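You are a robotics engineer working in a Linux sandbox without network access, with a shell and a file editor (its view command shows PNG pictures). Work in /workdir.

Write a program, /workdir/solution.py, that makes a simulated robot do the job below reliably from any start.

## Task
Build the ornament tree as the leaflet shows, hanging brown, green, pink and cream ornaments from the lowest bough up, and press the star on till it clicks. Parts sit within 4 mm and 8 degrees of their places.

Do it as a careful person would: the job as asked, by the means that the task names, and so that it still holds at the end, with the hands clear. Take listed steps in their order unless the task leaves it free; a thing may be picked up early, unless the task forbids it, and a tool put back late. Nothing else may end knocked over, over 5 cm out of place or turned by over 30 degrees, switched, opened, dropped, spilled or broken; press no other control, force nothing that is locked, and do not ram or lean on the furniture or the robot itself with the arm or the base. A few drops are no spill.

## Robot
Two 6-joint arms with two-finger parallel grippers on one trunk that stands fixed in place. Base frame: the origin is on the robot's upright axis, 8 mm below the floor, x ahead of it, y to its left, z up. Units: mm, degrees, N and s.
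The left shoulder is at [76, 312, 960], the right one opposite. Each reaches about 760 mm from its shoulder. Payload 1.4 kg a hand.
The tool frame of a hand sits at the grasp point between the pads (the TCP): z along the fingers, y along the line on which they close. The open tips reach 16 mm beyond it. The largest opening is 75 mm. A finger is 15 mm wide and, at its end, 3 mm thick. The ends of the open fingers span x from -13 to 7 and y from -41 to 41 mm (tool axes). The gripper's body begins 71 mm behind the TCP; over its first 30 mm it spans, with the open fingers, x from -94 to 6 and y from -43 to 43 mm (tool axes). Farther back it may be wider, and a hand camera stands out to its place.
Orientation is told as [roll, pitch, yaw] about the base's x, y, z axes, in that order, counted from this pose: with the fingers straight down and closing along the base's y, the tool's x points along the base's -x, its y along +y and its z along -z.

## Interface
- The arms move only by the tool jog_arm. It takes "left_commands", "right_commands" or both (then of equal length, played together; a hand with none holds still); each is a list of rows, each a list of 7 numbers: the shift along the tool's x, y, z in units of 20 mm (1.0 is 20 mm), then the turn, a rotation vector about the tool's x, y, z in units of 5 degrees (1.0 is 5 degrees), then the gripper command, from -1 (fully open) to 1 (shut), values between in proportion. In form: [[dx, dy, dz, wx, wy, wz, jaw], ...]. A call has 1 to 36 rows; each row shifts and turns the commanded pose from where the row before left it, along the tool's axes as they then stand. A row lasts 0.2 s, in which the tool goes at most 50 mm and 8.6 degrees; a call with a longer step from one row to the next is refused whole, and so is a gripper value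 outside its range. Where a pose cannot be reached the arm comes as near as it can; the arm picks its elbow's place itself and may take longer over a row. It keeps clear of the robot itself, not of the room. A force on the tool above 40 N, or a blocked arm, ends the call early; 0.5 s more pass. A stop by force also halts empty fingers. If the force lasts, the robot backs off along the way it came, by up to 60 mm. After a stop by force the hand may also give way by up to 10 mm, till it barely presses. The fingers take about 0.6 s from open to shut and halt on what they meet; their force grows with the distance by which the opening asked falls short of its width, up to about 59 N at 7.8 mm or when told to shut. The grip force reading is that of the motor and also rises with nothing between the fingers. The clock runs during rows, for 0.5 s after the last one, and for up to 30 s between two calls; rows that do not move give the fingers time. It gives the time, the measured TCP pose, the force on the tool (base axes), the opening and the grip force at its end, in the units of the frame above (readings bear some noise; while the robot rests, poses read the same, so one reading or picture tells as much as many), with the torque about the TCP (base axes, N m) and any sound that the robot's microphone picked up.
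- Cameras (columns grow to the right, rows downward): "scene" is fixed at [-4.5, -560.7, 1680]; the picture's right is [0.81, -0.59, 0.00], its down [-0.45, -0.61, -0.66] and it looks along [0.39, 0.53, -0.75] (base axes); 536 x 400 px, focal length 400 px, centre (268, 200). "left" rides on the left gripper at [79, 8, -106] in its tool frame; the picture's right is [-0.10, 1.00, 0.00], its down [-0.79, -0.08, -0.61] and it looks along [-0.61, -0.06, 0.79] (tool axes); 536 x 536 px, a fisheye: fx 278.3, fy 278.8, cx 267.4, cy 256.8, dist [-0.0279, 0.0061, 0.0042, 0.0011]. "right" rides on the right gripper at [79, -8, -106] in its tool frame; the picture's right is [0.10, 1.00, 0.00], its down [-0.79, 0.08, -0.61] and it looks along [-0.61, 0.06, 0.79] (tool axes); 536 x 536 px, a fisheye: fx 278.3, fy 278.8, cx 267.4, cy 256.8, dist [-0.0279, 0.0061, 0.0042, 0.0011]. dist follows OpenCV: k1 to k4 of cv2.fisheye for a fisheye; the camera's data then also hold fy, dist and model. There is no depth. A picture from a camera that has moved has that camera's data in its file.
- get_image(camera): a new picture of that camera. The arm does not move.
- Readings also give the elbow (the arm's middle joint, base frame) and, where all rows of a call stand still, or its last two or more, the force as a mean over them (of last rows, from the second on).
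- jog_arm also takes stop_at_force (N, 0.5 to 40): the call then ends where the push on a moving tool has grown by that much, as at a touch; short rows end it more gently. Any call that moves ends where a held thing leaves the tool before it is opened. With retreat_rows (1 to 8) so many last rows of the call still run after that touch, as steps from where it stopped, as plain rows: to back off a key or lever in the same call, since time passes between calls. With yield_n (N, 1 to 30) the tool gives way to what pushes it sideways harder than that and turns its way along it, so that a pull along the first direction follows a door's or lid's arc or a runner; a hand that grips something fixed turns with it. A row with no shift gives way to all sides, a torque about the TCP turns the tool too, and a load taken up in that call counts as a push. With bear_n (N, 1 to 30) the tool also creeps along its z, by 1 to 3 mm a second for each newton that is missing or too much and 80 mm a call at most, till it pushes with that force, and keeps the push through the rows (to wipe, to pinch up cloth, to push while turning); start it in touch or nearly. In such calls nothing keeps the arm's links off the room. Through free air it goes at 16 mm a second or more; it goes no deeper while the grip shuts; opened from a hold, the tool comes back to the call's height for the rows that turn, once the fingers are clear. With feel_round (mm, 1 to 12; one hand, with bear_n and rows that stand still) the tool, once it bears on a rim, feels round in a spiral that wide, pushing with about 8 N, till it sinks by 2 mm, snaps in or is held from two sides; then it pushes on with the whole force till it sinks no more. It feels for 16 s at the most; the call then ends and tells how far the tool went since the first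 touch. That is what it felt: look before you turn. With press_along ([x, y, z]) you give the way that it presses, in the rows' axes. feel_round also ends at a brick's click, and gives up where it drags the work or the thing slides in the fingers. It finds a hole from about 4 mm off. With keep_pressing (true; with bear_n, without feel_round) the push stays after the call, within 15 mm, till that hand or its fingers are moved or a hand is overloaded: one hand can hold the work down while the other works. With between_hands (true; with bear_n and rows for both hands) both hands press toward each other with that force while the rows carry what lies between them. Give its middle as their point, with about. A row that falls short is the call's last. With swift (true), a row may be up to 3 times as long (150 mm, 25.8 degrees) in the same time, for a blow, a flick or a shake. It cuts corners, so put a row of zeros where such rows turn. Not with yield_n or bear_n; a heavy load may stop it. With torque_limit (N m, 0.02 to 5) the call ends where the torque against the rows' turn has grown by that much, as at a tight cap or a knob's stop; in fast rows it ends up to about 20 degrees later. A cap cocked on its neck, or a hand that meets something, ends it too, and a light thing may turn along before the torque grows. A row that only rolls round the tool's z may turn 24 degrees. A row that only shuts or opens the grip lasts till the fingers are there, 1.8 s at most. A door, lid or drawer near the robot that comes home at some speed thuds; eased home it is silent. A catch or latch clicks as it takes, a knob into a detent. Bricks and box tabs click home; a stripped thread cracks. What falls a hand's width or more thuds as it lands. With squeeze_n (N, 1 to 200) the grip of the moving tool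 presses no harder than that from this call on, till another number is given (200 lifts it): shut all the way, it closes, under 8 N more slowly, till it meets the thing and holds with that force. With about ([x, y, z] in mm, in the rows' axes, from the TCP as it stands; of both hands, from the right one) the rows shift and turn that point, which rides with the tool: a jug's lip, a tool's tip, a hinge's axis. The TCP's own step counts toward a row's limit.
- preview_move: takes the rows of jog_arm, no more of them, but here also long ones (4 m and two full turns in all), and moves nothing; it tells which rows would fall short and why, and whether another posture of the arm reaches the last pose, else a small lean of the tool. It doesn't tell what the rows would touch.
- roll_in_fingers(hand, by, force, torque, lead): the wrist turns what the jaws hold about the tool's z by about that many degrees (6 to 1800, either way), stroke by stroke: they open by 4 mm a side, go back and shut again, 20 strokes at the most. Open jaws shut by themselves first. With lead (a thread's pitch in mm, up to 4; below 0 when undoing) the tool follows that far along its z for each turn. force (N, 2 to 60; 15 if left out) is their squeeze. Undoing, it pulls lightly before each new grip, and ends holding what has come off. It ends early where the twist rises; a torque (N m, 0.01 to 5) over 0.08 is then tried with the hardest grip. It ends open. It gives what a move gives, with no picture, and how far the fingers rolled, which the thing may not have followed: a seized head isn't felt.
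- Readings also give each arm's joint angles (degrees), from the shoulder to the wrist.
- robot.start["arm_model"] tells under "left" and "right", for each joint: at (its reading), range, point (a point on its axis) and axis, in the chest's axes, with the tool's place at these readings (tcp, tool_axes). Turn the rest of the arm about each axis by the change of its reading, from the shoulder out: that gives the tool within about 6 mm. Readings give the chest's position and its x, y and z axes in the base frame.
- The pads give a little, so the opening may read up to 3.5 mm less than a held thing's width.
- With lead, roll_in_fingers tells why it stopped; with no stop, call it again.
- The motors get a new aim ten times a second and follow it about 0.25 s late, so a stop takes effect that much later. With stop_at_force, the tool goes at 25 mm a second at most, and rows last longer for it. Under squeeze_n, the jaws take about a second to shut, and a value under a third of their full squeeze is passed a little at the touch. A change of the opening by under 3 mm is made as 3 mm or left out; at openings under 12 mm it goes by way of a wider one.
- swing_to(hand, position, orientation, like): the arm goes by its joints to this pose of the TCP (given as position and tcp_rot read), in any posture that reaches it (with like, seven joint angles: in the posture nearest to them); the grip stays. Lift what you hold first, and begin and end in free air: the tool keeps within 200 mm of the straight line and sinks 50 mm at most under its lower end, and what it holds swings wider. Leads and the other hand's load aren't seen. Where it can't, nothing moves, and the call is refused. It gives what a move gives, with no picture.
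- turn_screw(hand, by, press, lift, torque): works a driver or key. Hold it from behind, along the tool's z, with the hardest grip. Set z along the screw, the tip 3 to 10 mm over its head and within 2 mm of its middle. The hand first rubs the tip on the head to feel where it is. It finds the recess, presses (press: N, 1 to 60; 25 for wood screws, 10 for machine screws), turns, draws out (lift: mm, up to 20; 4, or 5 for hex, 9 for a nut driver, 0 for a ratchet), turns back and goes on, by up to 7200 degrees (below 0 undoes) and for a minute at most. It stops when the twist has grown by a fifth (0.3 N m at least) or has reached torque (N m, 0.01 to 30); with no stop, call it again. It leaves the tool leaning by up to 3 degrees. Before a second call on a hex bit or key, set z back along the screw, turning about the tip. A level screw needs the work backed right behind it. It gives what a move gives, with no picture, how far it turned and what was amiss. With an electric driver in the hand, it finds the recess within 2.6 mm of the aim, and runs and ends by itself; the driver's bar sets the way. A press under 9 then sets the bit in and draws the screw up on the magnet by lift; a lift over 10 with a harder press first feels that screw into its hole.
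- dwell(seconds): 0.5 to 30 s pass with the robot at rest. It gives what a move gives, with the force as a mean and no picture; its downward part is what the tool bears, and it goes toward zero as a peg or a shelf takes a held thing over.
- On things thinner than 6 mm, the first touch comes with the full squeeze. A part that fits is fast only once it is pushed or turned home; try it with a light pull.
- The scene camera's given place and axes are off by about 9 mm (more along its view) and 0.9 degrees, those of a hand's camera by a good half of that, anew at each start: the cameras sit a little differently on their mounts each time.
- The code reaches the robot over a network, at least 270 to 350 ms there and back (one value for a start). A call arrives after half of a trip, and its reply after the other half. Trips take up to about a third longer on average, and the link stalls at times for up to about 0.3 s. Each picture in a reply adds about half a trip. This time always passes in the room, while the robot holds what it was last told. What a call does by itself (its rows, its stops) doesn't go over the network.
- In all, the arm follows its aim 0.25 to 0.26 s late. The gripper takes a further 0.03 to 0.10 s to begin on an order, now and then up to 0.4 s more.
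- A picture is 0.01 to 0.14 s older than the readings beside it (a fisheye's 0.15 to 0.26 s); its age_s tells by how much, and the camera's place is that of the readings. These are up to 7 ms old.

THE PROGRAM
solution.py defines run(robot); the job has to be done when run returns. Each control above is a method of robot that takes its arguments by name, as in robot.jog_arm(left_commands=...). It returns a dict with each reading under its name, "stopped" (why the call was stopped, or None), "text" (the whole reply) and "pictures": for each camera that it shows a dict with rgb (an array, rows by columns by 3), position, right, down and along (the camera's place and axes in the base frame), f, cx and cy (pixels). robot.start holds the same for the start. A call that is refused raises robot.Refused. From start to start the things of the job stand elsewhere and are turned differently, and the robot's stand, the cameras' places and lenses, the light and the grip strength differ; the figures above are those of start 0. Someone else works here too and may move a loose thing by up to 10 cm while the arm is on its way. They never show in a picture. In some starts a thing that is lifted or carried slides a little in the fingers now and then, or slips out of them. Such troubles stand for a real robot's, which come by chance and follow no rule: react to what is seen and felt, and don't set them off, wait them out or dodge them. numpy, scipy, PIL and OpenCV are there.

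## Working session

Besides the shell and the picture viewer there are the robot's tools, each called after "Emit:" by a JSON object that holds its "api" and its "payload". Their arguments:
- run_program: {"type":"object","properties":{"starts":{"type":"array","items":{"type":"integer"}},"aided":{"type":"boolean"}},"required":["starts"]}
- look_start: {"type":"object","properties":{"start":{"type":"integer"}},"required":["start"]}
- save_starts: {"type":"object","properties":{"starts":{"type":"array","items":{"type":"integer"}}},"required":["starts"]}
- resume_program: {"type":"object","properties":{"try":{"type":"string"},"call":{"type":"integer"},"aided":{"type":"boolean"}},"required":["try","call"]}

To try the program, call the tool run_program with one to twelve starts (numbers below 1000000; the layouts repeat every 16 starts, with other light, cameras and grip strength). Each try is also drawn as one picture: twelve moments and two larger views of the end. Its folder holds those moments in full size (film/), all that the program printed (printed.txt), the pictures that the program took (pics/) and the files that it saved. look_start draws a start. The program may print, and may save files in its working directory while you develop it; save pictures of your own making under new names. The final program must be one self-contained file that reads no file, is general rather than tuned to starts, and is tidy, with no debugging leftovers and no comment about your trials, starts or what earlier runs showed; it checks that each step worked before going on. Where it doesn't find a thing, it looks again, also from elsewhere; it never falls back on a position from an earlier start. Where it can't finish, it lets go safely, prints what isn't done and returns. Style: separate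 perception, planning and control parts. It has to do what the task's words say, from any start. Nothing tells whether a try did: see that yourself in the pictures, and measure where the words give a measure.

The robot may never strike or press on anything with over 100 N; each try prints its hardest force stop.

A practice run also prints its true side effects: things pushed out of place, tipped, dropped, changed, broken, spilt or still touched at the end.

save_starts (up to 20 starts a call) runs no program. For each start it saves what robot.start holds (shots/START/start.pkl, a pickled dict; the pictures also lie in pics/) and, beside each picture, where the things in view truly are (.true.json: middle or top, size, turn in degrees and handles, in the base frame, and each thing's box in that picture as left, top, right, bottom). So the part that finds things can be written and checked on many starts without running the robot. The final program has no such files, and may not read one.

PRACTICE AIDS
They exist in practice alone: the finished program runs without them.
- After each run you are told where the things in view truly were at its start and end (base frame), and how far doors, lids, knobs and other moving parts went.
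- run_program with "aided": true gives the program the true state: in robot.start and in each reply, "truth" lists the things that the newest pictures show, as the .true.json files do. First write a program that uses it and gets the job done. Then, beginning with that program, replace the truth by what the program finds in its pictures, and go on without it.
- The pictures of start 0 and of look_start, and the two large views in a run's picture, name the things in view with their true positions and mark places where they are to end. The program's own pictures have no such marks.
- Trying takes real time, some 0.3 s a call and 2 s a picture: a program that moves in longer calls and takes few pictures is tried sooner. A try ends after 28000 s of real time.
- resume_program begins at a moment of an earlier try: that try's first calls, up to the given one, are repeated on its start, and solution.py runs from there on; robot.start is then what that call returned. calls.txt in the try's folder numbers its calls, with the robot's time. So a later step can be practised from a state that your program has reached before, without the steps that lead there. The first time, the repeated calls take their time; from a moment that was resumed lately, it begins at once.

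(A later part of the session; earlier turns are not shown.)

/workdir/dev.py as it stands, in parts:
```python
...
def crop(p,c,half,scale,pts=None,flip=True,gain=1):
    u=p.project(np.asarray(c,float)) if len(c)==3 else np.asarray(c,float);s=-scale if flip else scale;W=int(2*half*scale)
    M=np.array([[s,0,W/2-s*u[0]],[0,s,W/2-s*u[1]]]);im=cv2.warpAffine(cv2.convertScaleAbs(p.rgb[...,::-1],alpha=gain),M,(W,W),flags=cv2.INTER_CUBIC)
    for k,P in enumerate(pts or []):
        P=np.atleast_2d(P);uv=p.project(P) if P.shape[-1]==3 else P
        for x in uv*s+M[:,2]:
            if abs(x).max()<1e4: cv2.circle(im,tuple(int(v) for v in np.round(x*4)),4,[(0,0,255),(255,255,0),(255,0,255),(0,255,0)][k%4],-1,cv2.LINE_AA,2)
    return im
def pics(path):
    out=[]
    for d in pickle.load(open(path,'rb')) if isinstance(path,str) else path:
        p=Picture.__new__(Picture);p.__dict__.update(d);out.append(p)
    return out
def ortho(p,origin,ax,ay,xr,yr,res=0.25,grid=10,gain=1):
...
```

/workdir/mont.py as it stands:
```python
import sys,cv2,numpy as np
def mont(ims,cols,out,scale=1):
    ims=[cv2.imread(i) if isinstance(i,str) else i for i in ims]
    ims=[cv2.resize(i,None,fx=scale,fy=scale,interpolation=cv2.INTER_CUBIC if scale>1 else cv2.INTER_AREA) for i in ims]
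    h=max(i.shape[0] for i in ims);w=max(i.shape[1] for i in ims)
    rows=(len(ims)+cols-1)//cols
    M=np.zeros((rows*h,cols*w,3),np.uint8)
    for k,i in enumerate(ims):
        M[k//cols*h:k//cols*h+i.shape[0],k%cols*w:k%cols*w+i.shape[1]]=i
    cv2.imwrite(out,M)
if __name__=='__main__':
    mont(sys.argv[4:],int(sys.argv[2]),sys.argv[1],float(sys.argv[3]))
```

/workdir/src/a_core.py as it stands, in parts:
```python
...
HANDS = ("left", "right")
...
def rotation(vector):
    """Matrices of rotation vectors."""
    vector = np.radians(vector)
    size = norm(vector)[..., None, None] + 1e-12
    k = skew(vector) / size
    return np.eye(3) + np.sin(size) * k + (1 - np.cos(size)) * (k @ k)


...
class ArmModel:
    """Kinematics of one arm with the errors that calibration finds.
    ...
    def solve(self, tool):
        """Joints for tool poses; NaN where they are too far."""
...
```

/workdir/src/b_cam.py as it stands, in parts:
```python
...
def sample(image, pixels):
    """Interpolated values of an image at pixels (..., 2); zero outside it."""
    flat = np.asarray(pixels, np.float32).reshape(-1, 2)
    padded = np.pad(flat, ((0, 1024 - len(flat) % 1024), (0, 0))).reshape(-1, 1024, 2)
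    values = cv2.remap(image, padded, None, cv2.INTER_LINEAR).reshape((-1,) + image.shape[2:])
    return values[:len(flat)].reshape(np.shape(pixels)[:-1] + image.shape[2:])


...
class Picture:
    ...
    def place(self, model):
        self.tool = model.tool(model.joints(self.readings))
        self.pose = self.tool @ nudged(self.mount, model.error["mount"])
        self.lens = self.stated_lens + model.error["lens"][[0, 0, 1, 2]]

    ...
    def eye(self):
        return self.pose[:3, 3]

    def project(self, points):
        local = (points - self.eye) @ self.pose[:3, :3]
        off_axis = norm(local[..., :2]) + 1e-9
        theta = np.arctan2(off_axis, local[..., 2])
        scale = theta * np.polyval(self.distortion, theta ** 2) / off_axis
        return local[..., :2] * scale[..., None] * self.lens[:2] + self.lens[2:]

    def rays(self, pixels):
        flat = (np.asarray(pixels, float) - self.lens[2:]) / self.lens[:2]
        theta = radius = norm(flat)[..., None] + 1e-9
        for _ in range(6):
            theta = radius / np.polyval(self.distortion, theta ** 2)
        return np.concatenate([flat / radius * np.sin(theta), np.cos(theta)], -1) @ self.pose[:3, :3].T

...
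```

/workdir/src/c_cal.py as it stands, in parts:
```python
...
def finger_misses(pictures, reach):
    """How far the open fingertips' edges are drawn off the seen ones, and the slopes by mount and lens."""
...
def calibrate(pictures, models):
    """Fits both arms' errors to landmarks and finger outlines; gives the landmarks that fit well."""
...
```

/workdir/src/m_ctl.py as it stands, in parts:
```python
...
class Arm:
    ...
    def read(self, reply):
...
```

View /workdir/v/a.png

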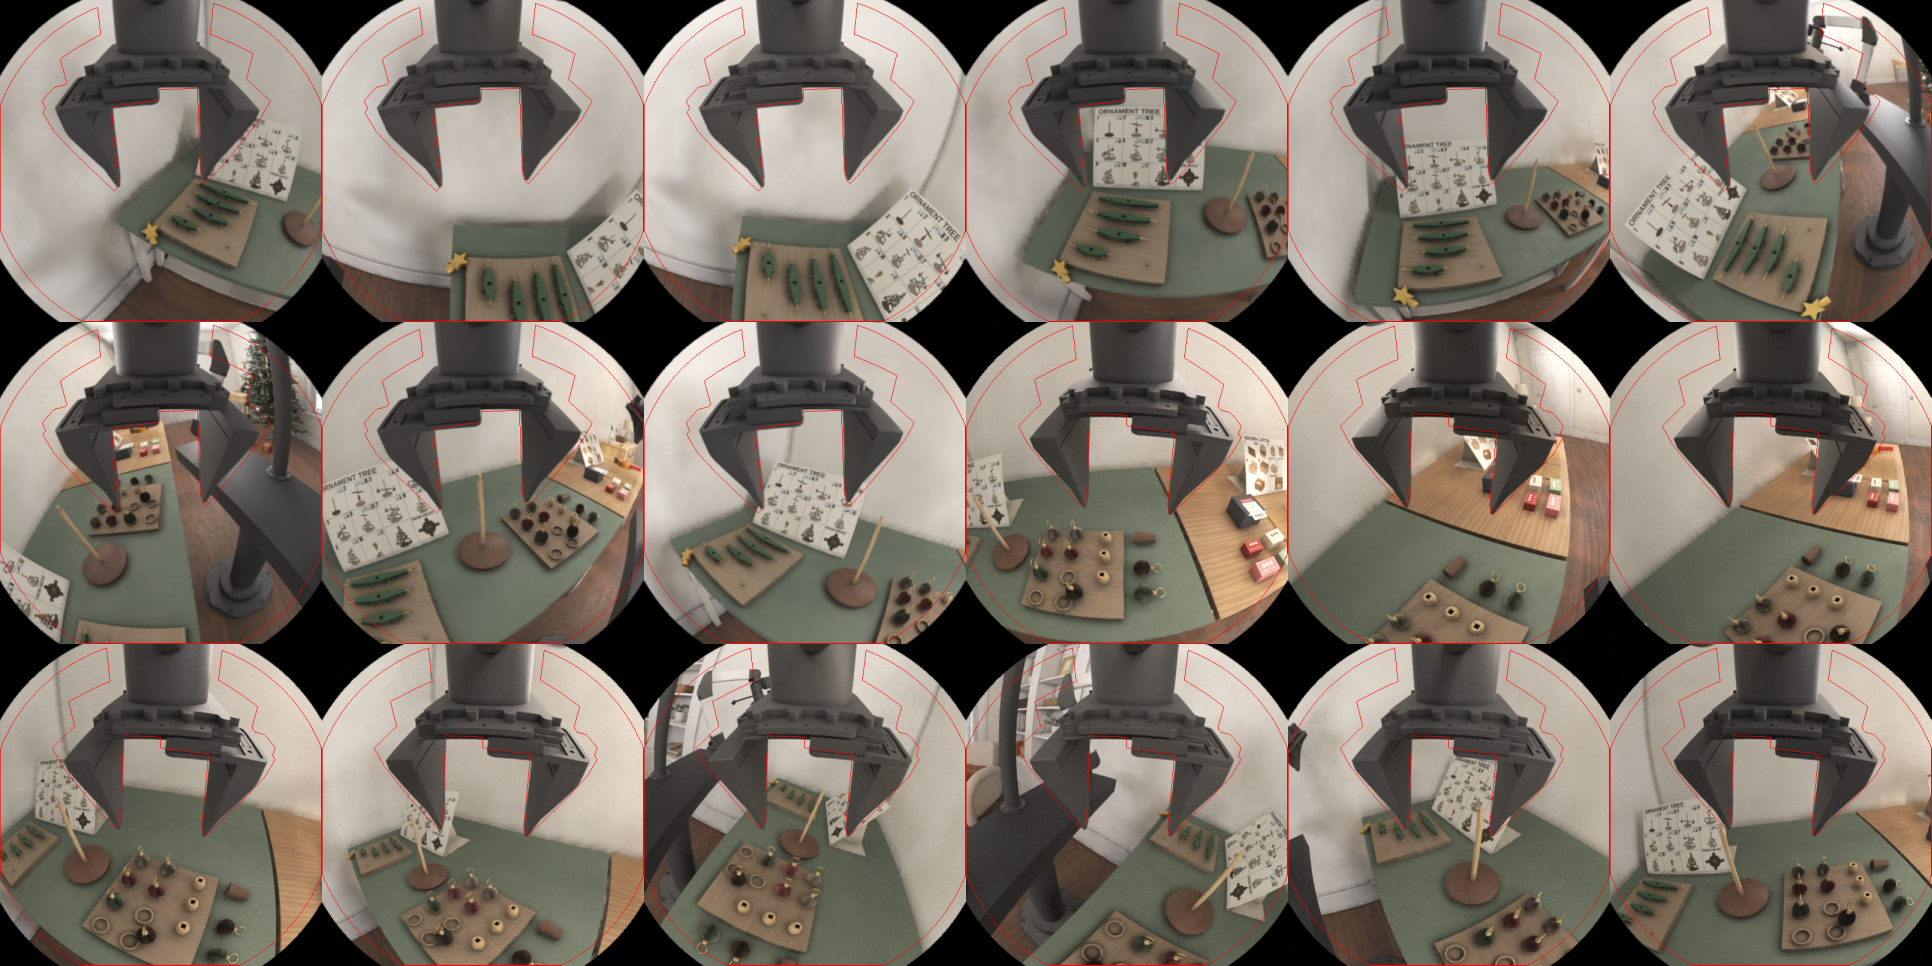

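```bash
cd /workdir; cat > t2.py <<'E'
exec(open('dev.py').read())
os.makedirs('cal',exist_ok=True)
for s in map(int,sys.argv[1:]):
    P=pics(glob.glob(f'runs/00[67]_start{s}/pics.pkl')[0]);M={h:ArmModel(h) for h in HANDS};t=time.time()
    L=calibrate(P,M)
    fm=[finger_misses([p for p in P if p.hand==h],4)[1] for h in HANDS]
    print(s,len(L),round(time.time()-t,1),[round(float(np.sqrt((f**2).mean())),2) for f in fm],*[np.r_[M[h].error['offset'],M[h].error['mount']].round(1) for h in HANDS])
    pickle.dump(([p.__dict__ for p in P],{h:M[h].errors for h in HANDS},L),open(f'cal/{s}.pkl','wb'))
E
timeout 500 python3 t2.py 0 1 2 3 4 5 6 7 > o1 2>&1 & timeout 500 python3 t2.py 8 9 10 11 12 13 14 15 > o2 2>&1; wait; cat o1 o2
```

```text
0 283 4.9 [0.29, 0.24] [-0.2 -0.1  0.2  2.4  2.6  1.9 -1.9  2.9 -2.8 -0.2  0.4 -0.3] [ 1.1  0.5 -0.6 -3.2  0.4 -0.2  9.6  1.9 -9.7  0.1 -0.7 -0.2]
1 430 4.4 [0.28, 0.24] [-0.2  0.1  0.1 -0.8  0.3  0.9  4.6  2.  -5.1  0.2  0.2 -0.2] [-0.8  0.5  0.2  1.2 -3.5 -0.2  2.5  1.6 -5.8  0.1 -0.4  0.3]
2 460 4.5 [0.33, 0.28] [ 1.6  0.2 -0.  -0.   1.9 -4.7 -8.3  6.3 -3.5  0.3 -0.5 -0.5] [-0.5  0.2  0.5  2.9  1.4 -2.4 -1.3 -0.2  1.3  0.2 -0.4 -0. ]
3 341 4.3 [0.29, 0.24] [-0.3  0.1 -0.2 -0.3 -0.4 -1.   8.6  1.9 -9.5  0.  -0.3  0.1] [-0.6  0.1  0.2  1.8 -0.8  2.3 -8.6  4.3  5.9  0.2 -0.5  0.2]
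4 401 3.8 [0.3, 0.28] [-0.2  0.4  0.3  0.5  0.6 -0.1 -0.2  3.6 -1.4 -0.   0.1 -0.3] [-0.4  0.3 -0.2 -3.  -2.7 -3.9 -3.8 -2.8  5.1  0.1 -0.3 -0.2]
5 376 4.5 [0.29, 0.23] [-1.1  0.2 -0.5 -0.6 -0.3 -0.7  7.6  1.6 -4.2 -0.5 -0.1 -0.1] [ 1.2 -0.1 -0.2 -2.9  1.5  2.8 -0.1  2.6  3.   0.3  0.   0.1]
6 514 3.9 [0.24, 0.27] [ 0.6  0.3 -0.7 -2.8 -0.8 -0.8  5.1 -1.1 -2.1 -0.2  0.1 -0.2] [-1.3  0.3  0.1  0.7 -2.7  3.3 -6.4 -2.9  1.9 -0.3  0.1  0.2]
7 397 4.0 [0.32, 0.24] [-0.1  0.2  0.1 -0.1  1.1 -2.3  4.1  6.1 -7.8  0.7 -0.2 -0.2] [ 0.3  0.1  0.5 -0.4 -0.5 -2.9 -6.3  1.6  4.6 -0.2 -0.5  0.2]
8 385 4.3 [0.29, 0.27] [ 0.7  0.4 -0.4 -1.1  0.6 -4.8 -4.5  1.6  3.1  0.4  0.2 -0.2] [-0.5  0.2  0.1  1.1  0.7  3.8  3.1 -2.8  1.5 -0.2 -0.3  0.3]
9 432 4.4 [0.26, 0.24] [-1.5  0.  -0.3 -1.3 -3.6 -0.2  3.4 -3.7  2.3  0.2 -0.6 -0.7] [ 0.   0.6 -0.4 -3.1 -1.7  0.5  0.1  2.8  6.6 -0.3 -0.1 -0.2]
10 337 4.5 [0.27, 0.27] [ 0.6  0.2 -0.   1.4  0.6 -3.2 -3.4 -1.5 -1.2 -0.1 -0.1 -0.2] [-0.   0.5  0.8  4.1  2.8 -2.   4.6 -1.5 -4.8 -0.1 -0.1 -0. ]
11 477 4.0 [0.3, 0.27] [-0.2  0.9  0.2 -0.1  0.1  2.6  0.3  1.3  1.9 -0.5 -0.2 -0.3] [-0.5  0.7 -0.1 -0.4 -2.6  1.   7.5 -1.  -5.2  0.5  0.1  0.5]
12 291 4.2 [0.27, 0.23] [ 0.6  0.6  0.  -2.7  0.7 -2.2  0.4 -0.3 -1.8 -0.9 -0.6 -0. ] [-0.6  0.5  0.5  0.2 -0.3  2.4 -1.8  7.6  4.7  0.6 -0.4 -0.1]
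13 322 4.2 [0.28, 0.24] [ 0.4  0.   0.   0.1  1.4  2.   3.1  0.6 -6.6 -0.  -0.1  0.4] [ 0.1  0.3  0.4  1.1  1.3  3.5  3.5  0.3 -1.9 -0.5 -0.1 -0.1]
14 402 4.2 [0.29, 0.24] [-0.9  0.6  0.5  0.7 -0.1 -1.   2.5  2.1 -2.4  0.3 -0.4 -0.3] [ 0.7  0.3  0.2 -0.7  1.6 -1.4 -3.  -0.2  2.  -0.1 -0.3 -0.2]
15 343 4.1 [0.28, 0.21] [ 0.4  0.4  0.4  0.9  1.3 -1.5 -5.3 -0.4  4.6  0.4 -0.3  0. ] [ 0.1  0.4  0.1 -0.4  0.1  1.7  3.9  0.7  0.8  0.  -0.1 -0.2]
```

```bash
cd /workdir
cat > t2.py <<'E'
exec(open('dev.py').read())
P=pics('runs/005_start12/pics.pkl')
print([(k,p.hand[0],p.tag) for k,p in enumerate(P)])
Q=[p for p in P if p.tag in('parts','post')]
ims=[]
for k,p in enumerate(P):
  if p.tag in('parts','post'):
    im=p.rgb[::-1,::-1,::-1][150:].copy();cv2.putText(im,str(k),(10,40),0,1.2,(0,0,255),2);ims.append(im)
mont(ims,6,'v/a.png',0.5)
E
timeout 100 python3 t2.py
```

```text
[(0, 'l', 'jaw'), (1, 'r', 'jaw'), (2, 'l', 'jaw'), (3, 'r', 'jaw'), (4, 'l', 'jaw'), (5, 'r', 'jaw'), (6, 'l', 'jaw'), (7, 'r', 'jaw'), (8, 'l', 'parts'), (9, 'l', 'parts'), (10, 'l', 'parts'), (11, 'l', 'parts'), (12, 'l', 'parts'), (13, 'l', 'parts'), (14, 'l', 'parts'), (15, 'l', 'parts'), (16, 'l', 'parts'), (17, 'l', 'parts'), (18, 'l', 'post'), (19, 'l', 'post'), (20, 'l', 'post'), (21, 'r', 'grip'), (22, 'r', 'grip'), (23, 'r', 'grip'), (24, 'r', 'grip'), (25, 'r', 'grip'), (26, 'r', 'grip'), (27, 'r', 'grip'), (28, 'r', 'grip'), (29, 'r', 'grip'), (30, 'r', 'grip'), (31, 'r', 'grip'), (32, 'r', 'grip'), (33, 'r', 'grip'), (34, 'r', 'parts'), (35, 'r', 'parts'), (36, 'r', 'parts'), (37, 'r', 'parts'), (38, 'r', 'parts')]
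```

View /workdir/v/a.png

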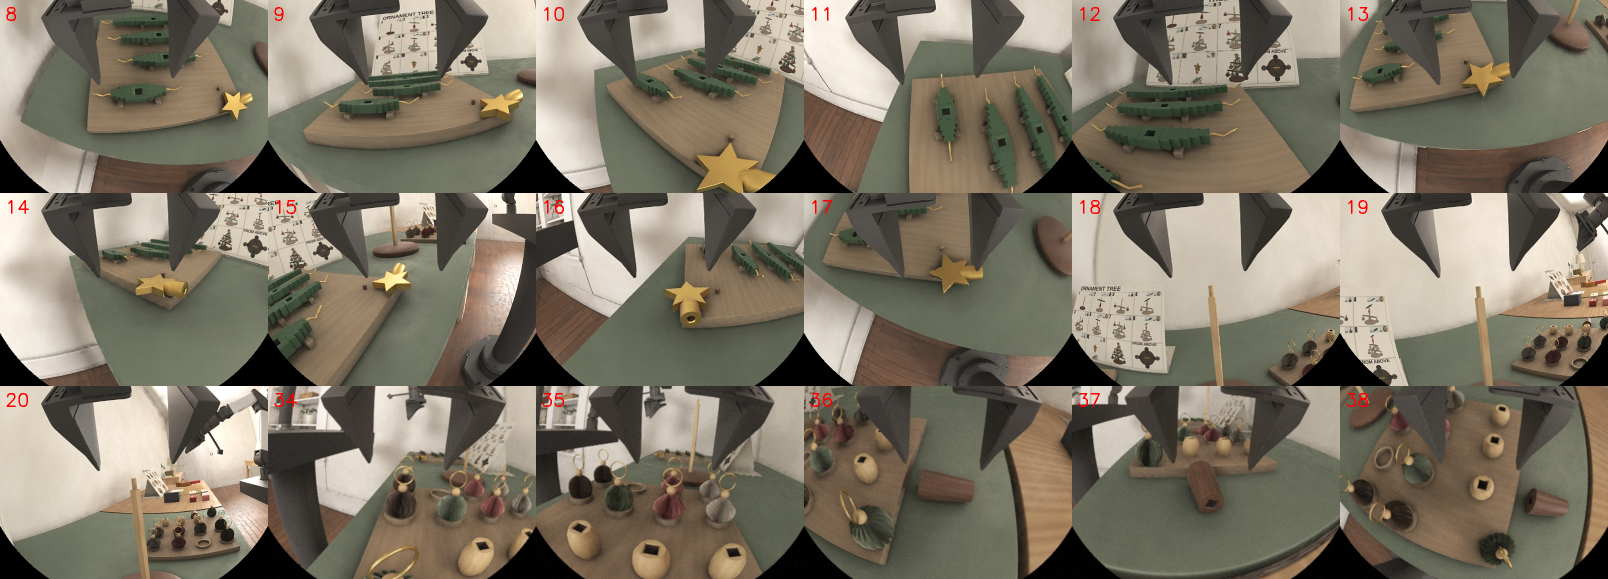

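```bash
cd /workdir; cat > t2.py <<'E'
exec(open('dev.py').read())
P=pics('runs/005_start12/pics.pkl')
def c(k,x,y,h): return crop(P[k],[535-x,535-150-y],h,250/h)
mont([c(35,325,225,75),c(35,190,300,110),c(36,200,240,135),c(11,285,230,90),c(12,270,265,75),c(9,200,210,85),c(16,305,220,55),c(19,278,210,35)],4,'v/a.png')
E
timeout 100 python3 t2.py
```

```text
(no output)
```

View /workdir/v/a.png

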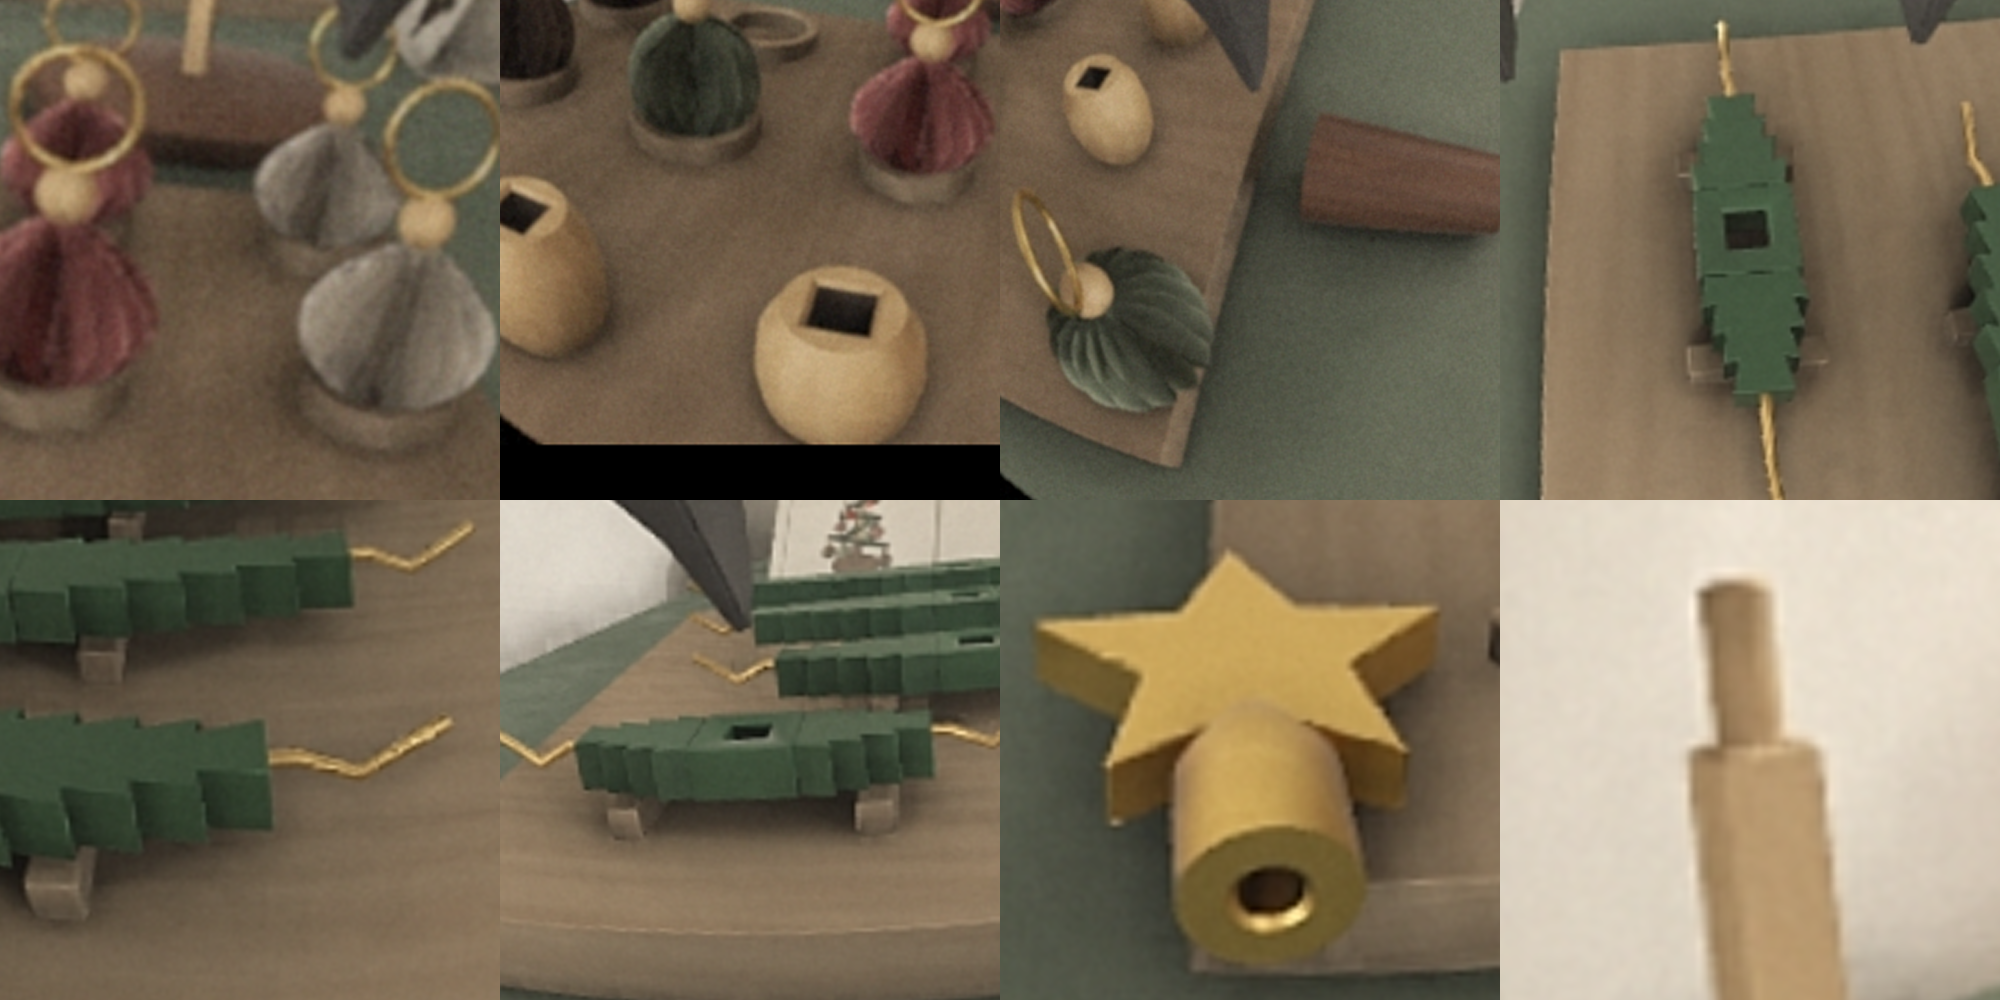

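```bash
cd /workdir; cat >> dev.py <<'E'
def cal(s):
    P,E,L=pickle.load(open(f'/workdir/cal/{s}.pkl','rb'));return pics(P),{h:ArmModel(h,E[h]) for h in HANDS},L
E
ls shots/3 shots/3/pics; python3 -c "
import json,glob
d=json.load(open(glob.glob('shots/3/pics/*scene.true.json')[0]));print(type(d)); x=d if isinstance(d,list) else d[list(d)[0]]
print(json.dumps(d)[:1500])"
cat > t2.py <<'E'
exec(open('dev.py').read())
for s in range(0,16):
    P,M,L=cal(s)
    g=np.stack(np.meshgrid(np.arange(300,700,5),np.arange(-400,500,5),[730]),-1).reshape(-1,3).astype(float)
    out=[]
    for p in P:
        uv=p.project(g);c=sample(p.rgb,uv).astype(float);ok=(sample(p.free,uv)>0)&(c[:,1]>c[:,0]*1.0)
        out.append(np.median(c[ok],0) if ok.sum()>200 else [0,0,0])
    out=np.array(out);
    print(s,out[:,1].astype(int),np.median(out[:9],0),np.median(out[9:],0))
    if s<2: print(np.log((out[:,[0,2]]+1)/(out[:,1:2]+1)).T)
E
timeout 100 python3 t2.py
```

```text
shots/3:
pics
start.pkl

shots/3/pics:
000_left.json
000_left.png
000_left.true.json
000_right.json
000_right.png
000_right.true.json
000_scene.json
000_scene.png
000_scene.true.json
<class 'dict'>
{"time_s": 0.0, "things": [{"name": "ornament tree stand", "centre": [447.0, 13.0, 873.0], "size": [160.0, 160.0, 257.0], "yaw": -107.0, "tilt": 0, "foot_top_z": [744.0, 1001.0], "box": [257, 152, 289, 226]}, {"name": "turned trunk", "centre": [231.0, -440.0, 761.0], "size": [38.0, 38.0, 65.0], "yaw": 158.0, "tilt": 95, "foot_top_z": [732.0, 790.0], "box": [332, 330, 362, 365]}, {"name": "longest fir bough", "centre": [643.0, 262.0, 778.0], "size": [250.0, 26.0, 14.0], "yaw": -99.0, "tilt": 0, "foot_top_z": [770.0, 785.0], "box": [222, 117, 233, 129]}, {"name": "little brown paper ball", "centre": [321.0, -139.0, 801.0], "size":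 [44.0, 44.0, 77.0], "yaw": -83.0, "tilt": 0, "foot_top_z": [762.0, 839.0], "box": [267, 232, 280, 258]}, {"name": "little brown paper ball", "centre": [300.0, -256.0, 801.0], "size": [44.0, 44.0, 77.0], "yaw": -110.0, "tilt": 0, "foot_top_z": [762.0, 839.0], "box": [293, 261, 311, 288]}, {"name": "trunk bead", "centre": [340.0, -371.0, 780.0], "size": [31.0, 31.0, 35.0], "yaw": -110.0, "tilt": 0, "foot_top_z": [762.0, 798.0], "box": [345, 287, 359, 304]}, {"name": "long fir bough", "centre": [581.0, 272.0, 778.0], "size": [214.0, 26.0, 14.0], "yaw": -99.0, "tilt": 0, "foot_top_z": [770.0, 785.0], "box": [209, 126, 228, 145]}, {"name": "little green paper ball", "centre": [396.0, -205.0, 801.0], "size": [44.0, 44.0, 77.0], "yaw": -110.0, "tilt": 0, "foot_top_z": [762.0, 839.0], "box": [302, 229, 320, 255]}, {"name": "little green paper ball", "centre":
0 [108  96  99  97  98  96  77  99 100  93  87  82  81  81  69  78  84  81] [90. 98. 85.] [75. 81. 71.]
[[-0.09 -0.09 -0.09 -0.1  -0.08 -0.09 -0.09 -0.08 -0.08 -0.08 -0.08 -0.09 -0.08 -0.09 -0.09 -0.09 -0.09 -0.09]
 [-0.14 -0.13 -0.15 -0.14 -0.14 -0.13 -0.15 -0.14 -0.14 -0.14 -0.13 -0.14 -0.13 -0.14 -0.14 -0.15 -0.14 -0.13]]
1 [ 99  81  88 102 102 115 105 106 109 100 102 103  95 100  96  95  99  95] [ 97. 102.  89.] [94. 99. 83.]
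[[-0.05 -0.19 -0.16 -0.06 -0.05 -0.05 -0.06 -0.06 -0.07 -0.05 -0.05 -0.05 -0.05 -0.05 -0.05 -0.05 -0.05 -0.06]
 [-0.14 -0.25 -0.25 -0.15 -0.13 -0.13 -0.14 -0.14 -0.15 -0.17 -0.17 -0.16 -0.17 -0.17 -0.18 -0.17 -0.17 -0.17]]
2 [103  98 101 113  96  86  82  90 102 114 108  91 107 105 112  92  95 103] [90. 98. 88.] [ 92. 105.  98.]
3 [104  86  83 106 109 113 106 115 110 106 110 119 118 119 104 104 115 117] [ 99. 106.  96.] [103. 115. 107.]
4 [107 108 100 109 119 112  93 130 110  98   0 106  99 110  90  99 100 103] [102. 109.  98.] [91. 99. 88.]
5 [129  96 115 119 136 133 114 121 138 125 135 131 104 113 120 111 118 121] [116. 121. 105.] [117. 120. 101.]
6 [ 97  85  98  92 107  96  91  91  88 104 139 125 102  96 108 108 104 103] [89. 92. 79.] [103. 104.  86.]
7 [130  92 105 117 124 123 108 123 117 191 188 185 148 152 158 146 145 158] [110. 117. 102.] [145. 158. 142.]
8 [104  99  94 102 107 100 105 107 103 105 110 113 108 103 107 100  97 102] [ 99. 103.  87.] [102. 105.  89.]
9 [ 89  87  92  87  87  89  87 107  92 109 107  93 102  89  94  98  97 102] [86. 89. 73.] [95. 98. 81.]
10 [106 101 103 110 112 110  90 104 100 113 108  92 100  95  90  97 101  93] [ 93. 104.  94.] [88. 97. 85.]
11 [125  93  97 123 128 126  95 113 125 122 146 130 103 114 100 107 116 107] [116. 123. 107.] [106. 114. 100.]
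12 [114 106 106 115 122 115 106 116 117 111 110 120 101  99 101  99 104 106] [110. 115.  96.] [ 99. 104.  86.]
13 [111 108 108 123 111 119 101 128 119 123 122 113 100 103  97  98  88  92] [107. 111.  97.] [ 94. 100.  88.]
14 [152 112 112 136 147 150 126 136 126 146 155 139 122 119 130 121 124 125] [130. 136. 120.] [116. 125. 110.]
15 [123 103 120 129 125 141 106 127 117   0   0   0   0   0   0   0   0   0] [120. 123. 102.] [0. 0. 0.]
```

```bash
cd /workdir; cat > t2.py <<'E'
exec(open('dev.py').read())
def ft(c): c=np.log(np.float32(c)+8);return np.stack([c.mean(-1),c[...,0]-c[...,1],c[...,1]-c[...,2]],-1)
for s in range(0,16):
    P,M,L=cal(s)
    g=np.stack(np.meshgrid(np.arange(300,700,5),np.arange(-400,500,5),[730]),-1).reshape(-1,3).astype(float)
    out=[]
    for p in P:
        G=np.median(ft(p.rgb[400:520,220:300]).reshape(-1,3),0)
        G=ft(p.rgb[400:520,220:300].mean((0,1)))
        uv=p.project(g);c=ft(sample(cv2.blur(np.float32(p.rgb),(5,5)),uv));ok=(sample(p.free,uv)>0)&(c[:,1]<G[1]-0.04)
        out.append(np.r_[np.median(c[ok],0)-G if ok.sum()>1500 else [np.nan]*3,G])
    out=np.array(out)*100;
    print(s,*[(np.nanmedian(o,0).round(0),np.nanstd(o[:,:3],0).round(1)) for o in (out[:9],out[9:])])
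E
timeout 100 python3 t2.py | sed 's/array//g;s/dtype=float32//g'
```

```text
0 (([ 34.,  -9.,  12., 424.,   1.,   1.]), ([7.7, 0.2, 0.9])) (([ 38., -10.,  12., 403.,   2.,   1.]), ([11.4,  0.4,  0.9]))
1 (([ 50.,  -8.,  11., 420.,   3.,   2.]), ([8.9, 0.4, 0.9])) (([ 33., -10.,  12., 424.,   4.,   4.]), ([11.5,  0.8,  0.4]))
2 (([ 46.,  -8.,  12., 426.,   1.,  -2.]), ([15.1,  0.3,  1.2])) (([ 29.,  -9.,  12., 432.,  -5.,  -5.]), ([14.3,  1. ,  1.4]))
3 (([ 23.,  -9.,  12., 447.,   3.,  -3.]), ([8. , 0.6, 0.9])) (([ 31.,  -9.,  11., 444.,  -1.,  -5.]), ([9.5, 0.3, 0.6]))
4 (([ 48.,  -9.,  12., 429.,   3.,  -1.]), ([11.1,  0.3,  1.3])) (([ 23.,  -9.,  12., 432.,   1.,  -1.]), ([10.3,  0.3,  0.7]))
5 (([ 58.,  -9.,  12., 423.,   5.,   2.]), ([10.6,  0.6,  0.9])) (([ 54., -10.,  12., 418.,   8.,   4.]), ([18.6,  0.7,  0.8]))
6 (([ 52.,  -8.,  12., 408.,   5.,   3.], ), ([5.8, 0.7, 1.2], )) (([ 36.,  -9.,  13., 431.,  10.,   6.], ), ([25.8,  0.7,  1.1], ))
7 (([ 57.,  -9.,  11., 420.,   4.,   2.], ), ([11.4,  0.8,  1.1], )) (([ 59., -10.,  12., 444.,   2.,  -3.], ), ([25.4,  0.7,  1.3], ))
8 (([ 40.,  -9.,  12., 426.,   6.,   3.], ), ([8.7, 0.6, 1. ], )) (([ 21.,  -9.,  12., 441.,   7.,   3.], ), ([18.2,  0.5,  1.1], ))
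9 (([ 25.,  -8.,  12., 427.,   5.,   7.]), ([7.3, 0.6, 1.5])) (([ 20.,  -8.,  13., 438.,   6.,   5.]), ([11.4,  0.3,  0.4]))
10 (([ 43.,  -9.,  12., 421.,  -1.,  -2.], ), ([9.8, 0.6, 0.9], )) (([ 35., -10.,  12., 427.,   1.,   1.], ), ([17.6,  0.5,  0.9], ))
11 (([ 59.,  -9.,  11., 426.,   4.,   2.]), ([13.7,  0.6,  0.8])) (([ 44., -10.,  12., 428.,   3.,  -0.]), ([20. ,  0.5,  1. ]))
12 (([ 38.,  -9.,  11., 431.,   5.,   6.], ), ([7.1, 1.1, 0.8], )) (([ 40.,  -9.,  11., 422.,   6.,   6.], ), ([19. ,  0.6,  1. ], ))
13 (([ 56.,  -9.,  11., 424.,   5.,   2.], ), ([15.1,  0.8,  0.8], )) (([ 54.,  -9.,  12., 411.,   4.,   0.], ), ([20. ,  0.8,  0.8], ))
14 (([ 77.,  -9.,  11., 418.,   5.,   1.]), ([15.8,  0.7,  1.2])) (([ 65., -10.,  12., 419.,   3.,   0.]), ([23.2,  0.6,  1.4]))
15 (([ 49.,  -9.,  11., 436.,   8.,   6.], ), ([11.2,  1. ,  1. ], )) (([ 53., -10.,  12., 426.,  14.,   8.], ), ([21.6,  0.6,  1. ], ))
```

```bash
cd /workdir; cat > t2.py <<'E'
exec(open('dev.py').read())
P=pics('runs/005_start12/pics.pkl');Q=pics('runs/007_start12/pics.pkl')
for p in P:
    p.__dict__.pop('free',None)
A=[p for p in P if p.opening>74]+Q
M={h:ArmModel(h) for h in HANDS};L=calibrate(A,M)
for p in P:
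    if p.opening<=74: p.place(M[p.hand])
print(len(L),[k for k,p in enumerate(P) if p.opening<=74],[M[h].errors for h in HANDS])
pickle.dump(([p.__dict__ for p in P+Q],{h:M[h].errors for h in HANDS},L),open(f'cal/12c.pkl','wb'))
E
timeout 200 python3 t2.py; cat > t2.py <<'E'
exec(open('dev.py').read())
P,M,L=cal('12c')
def tri(obs):
    A=0;b=0
    for k,x,y in obs:
        r=P[k].rays([535-x,385-y]);Q=np.eye(3)-np.outer(r,r);A=A+Q;b=b+Q@P[k].eye
    return np.linalg.solve(A,b)
c=tri([(11,284,222.5),(9,200,203.5)]);print(c)
R=rotation([0,0,-80.]);ims=[]
for k in (8,11,12): ims.append(ortho(P[k],c,R[:,0],R[:,1],(-80,190),(-20,215),0.4,0,1.5))
mont(ims,3,'v/a.png')
E
timeout 100 python3 t2.py
```

```text
508 [2, 3, 4, 5, 6, 7] [array([ 0.65,  0.32,  0.07, -2.42,  0.75, -2.2 ,  0.04,  0.03,  0.26,  0.27,  0.09,  0.11, -4.81,  1.85,  0.11,  0.03, -0.06,  0.35,  0.69, -0.06,  0.42, -0.5 , -2.04,
       -0.94, -0.62, -0.14,  0.49, -0.15,  0.7 ]), array([-0.46,  0.66,  0.21,  0.4 , -0.33,  2.42,  0.03,  0.03,  0.23,  0.31,  0.14,  0.11,  4.45, -1.41,  0.46, -0.03,  0.05, -0.15, -0.17, -0.04, -1.62,  7.6 ,  4.84,
        0.59, -0.44, -0.11,  0.13,  0.11,  0.17])]
[444.49 543.02 763.74]
```

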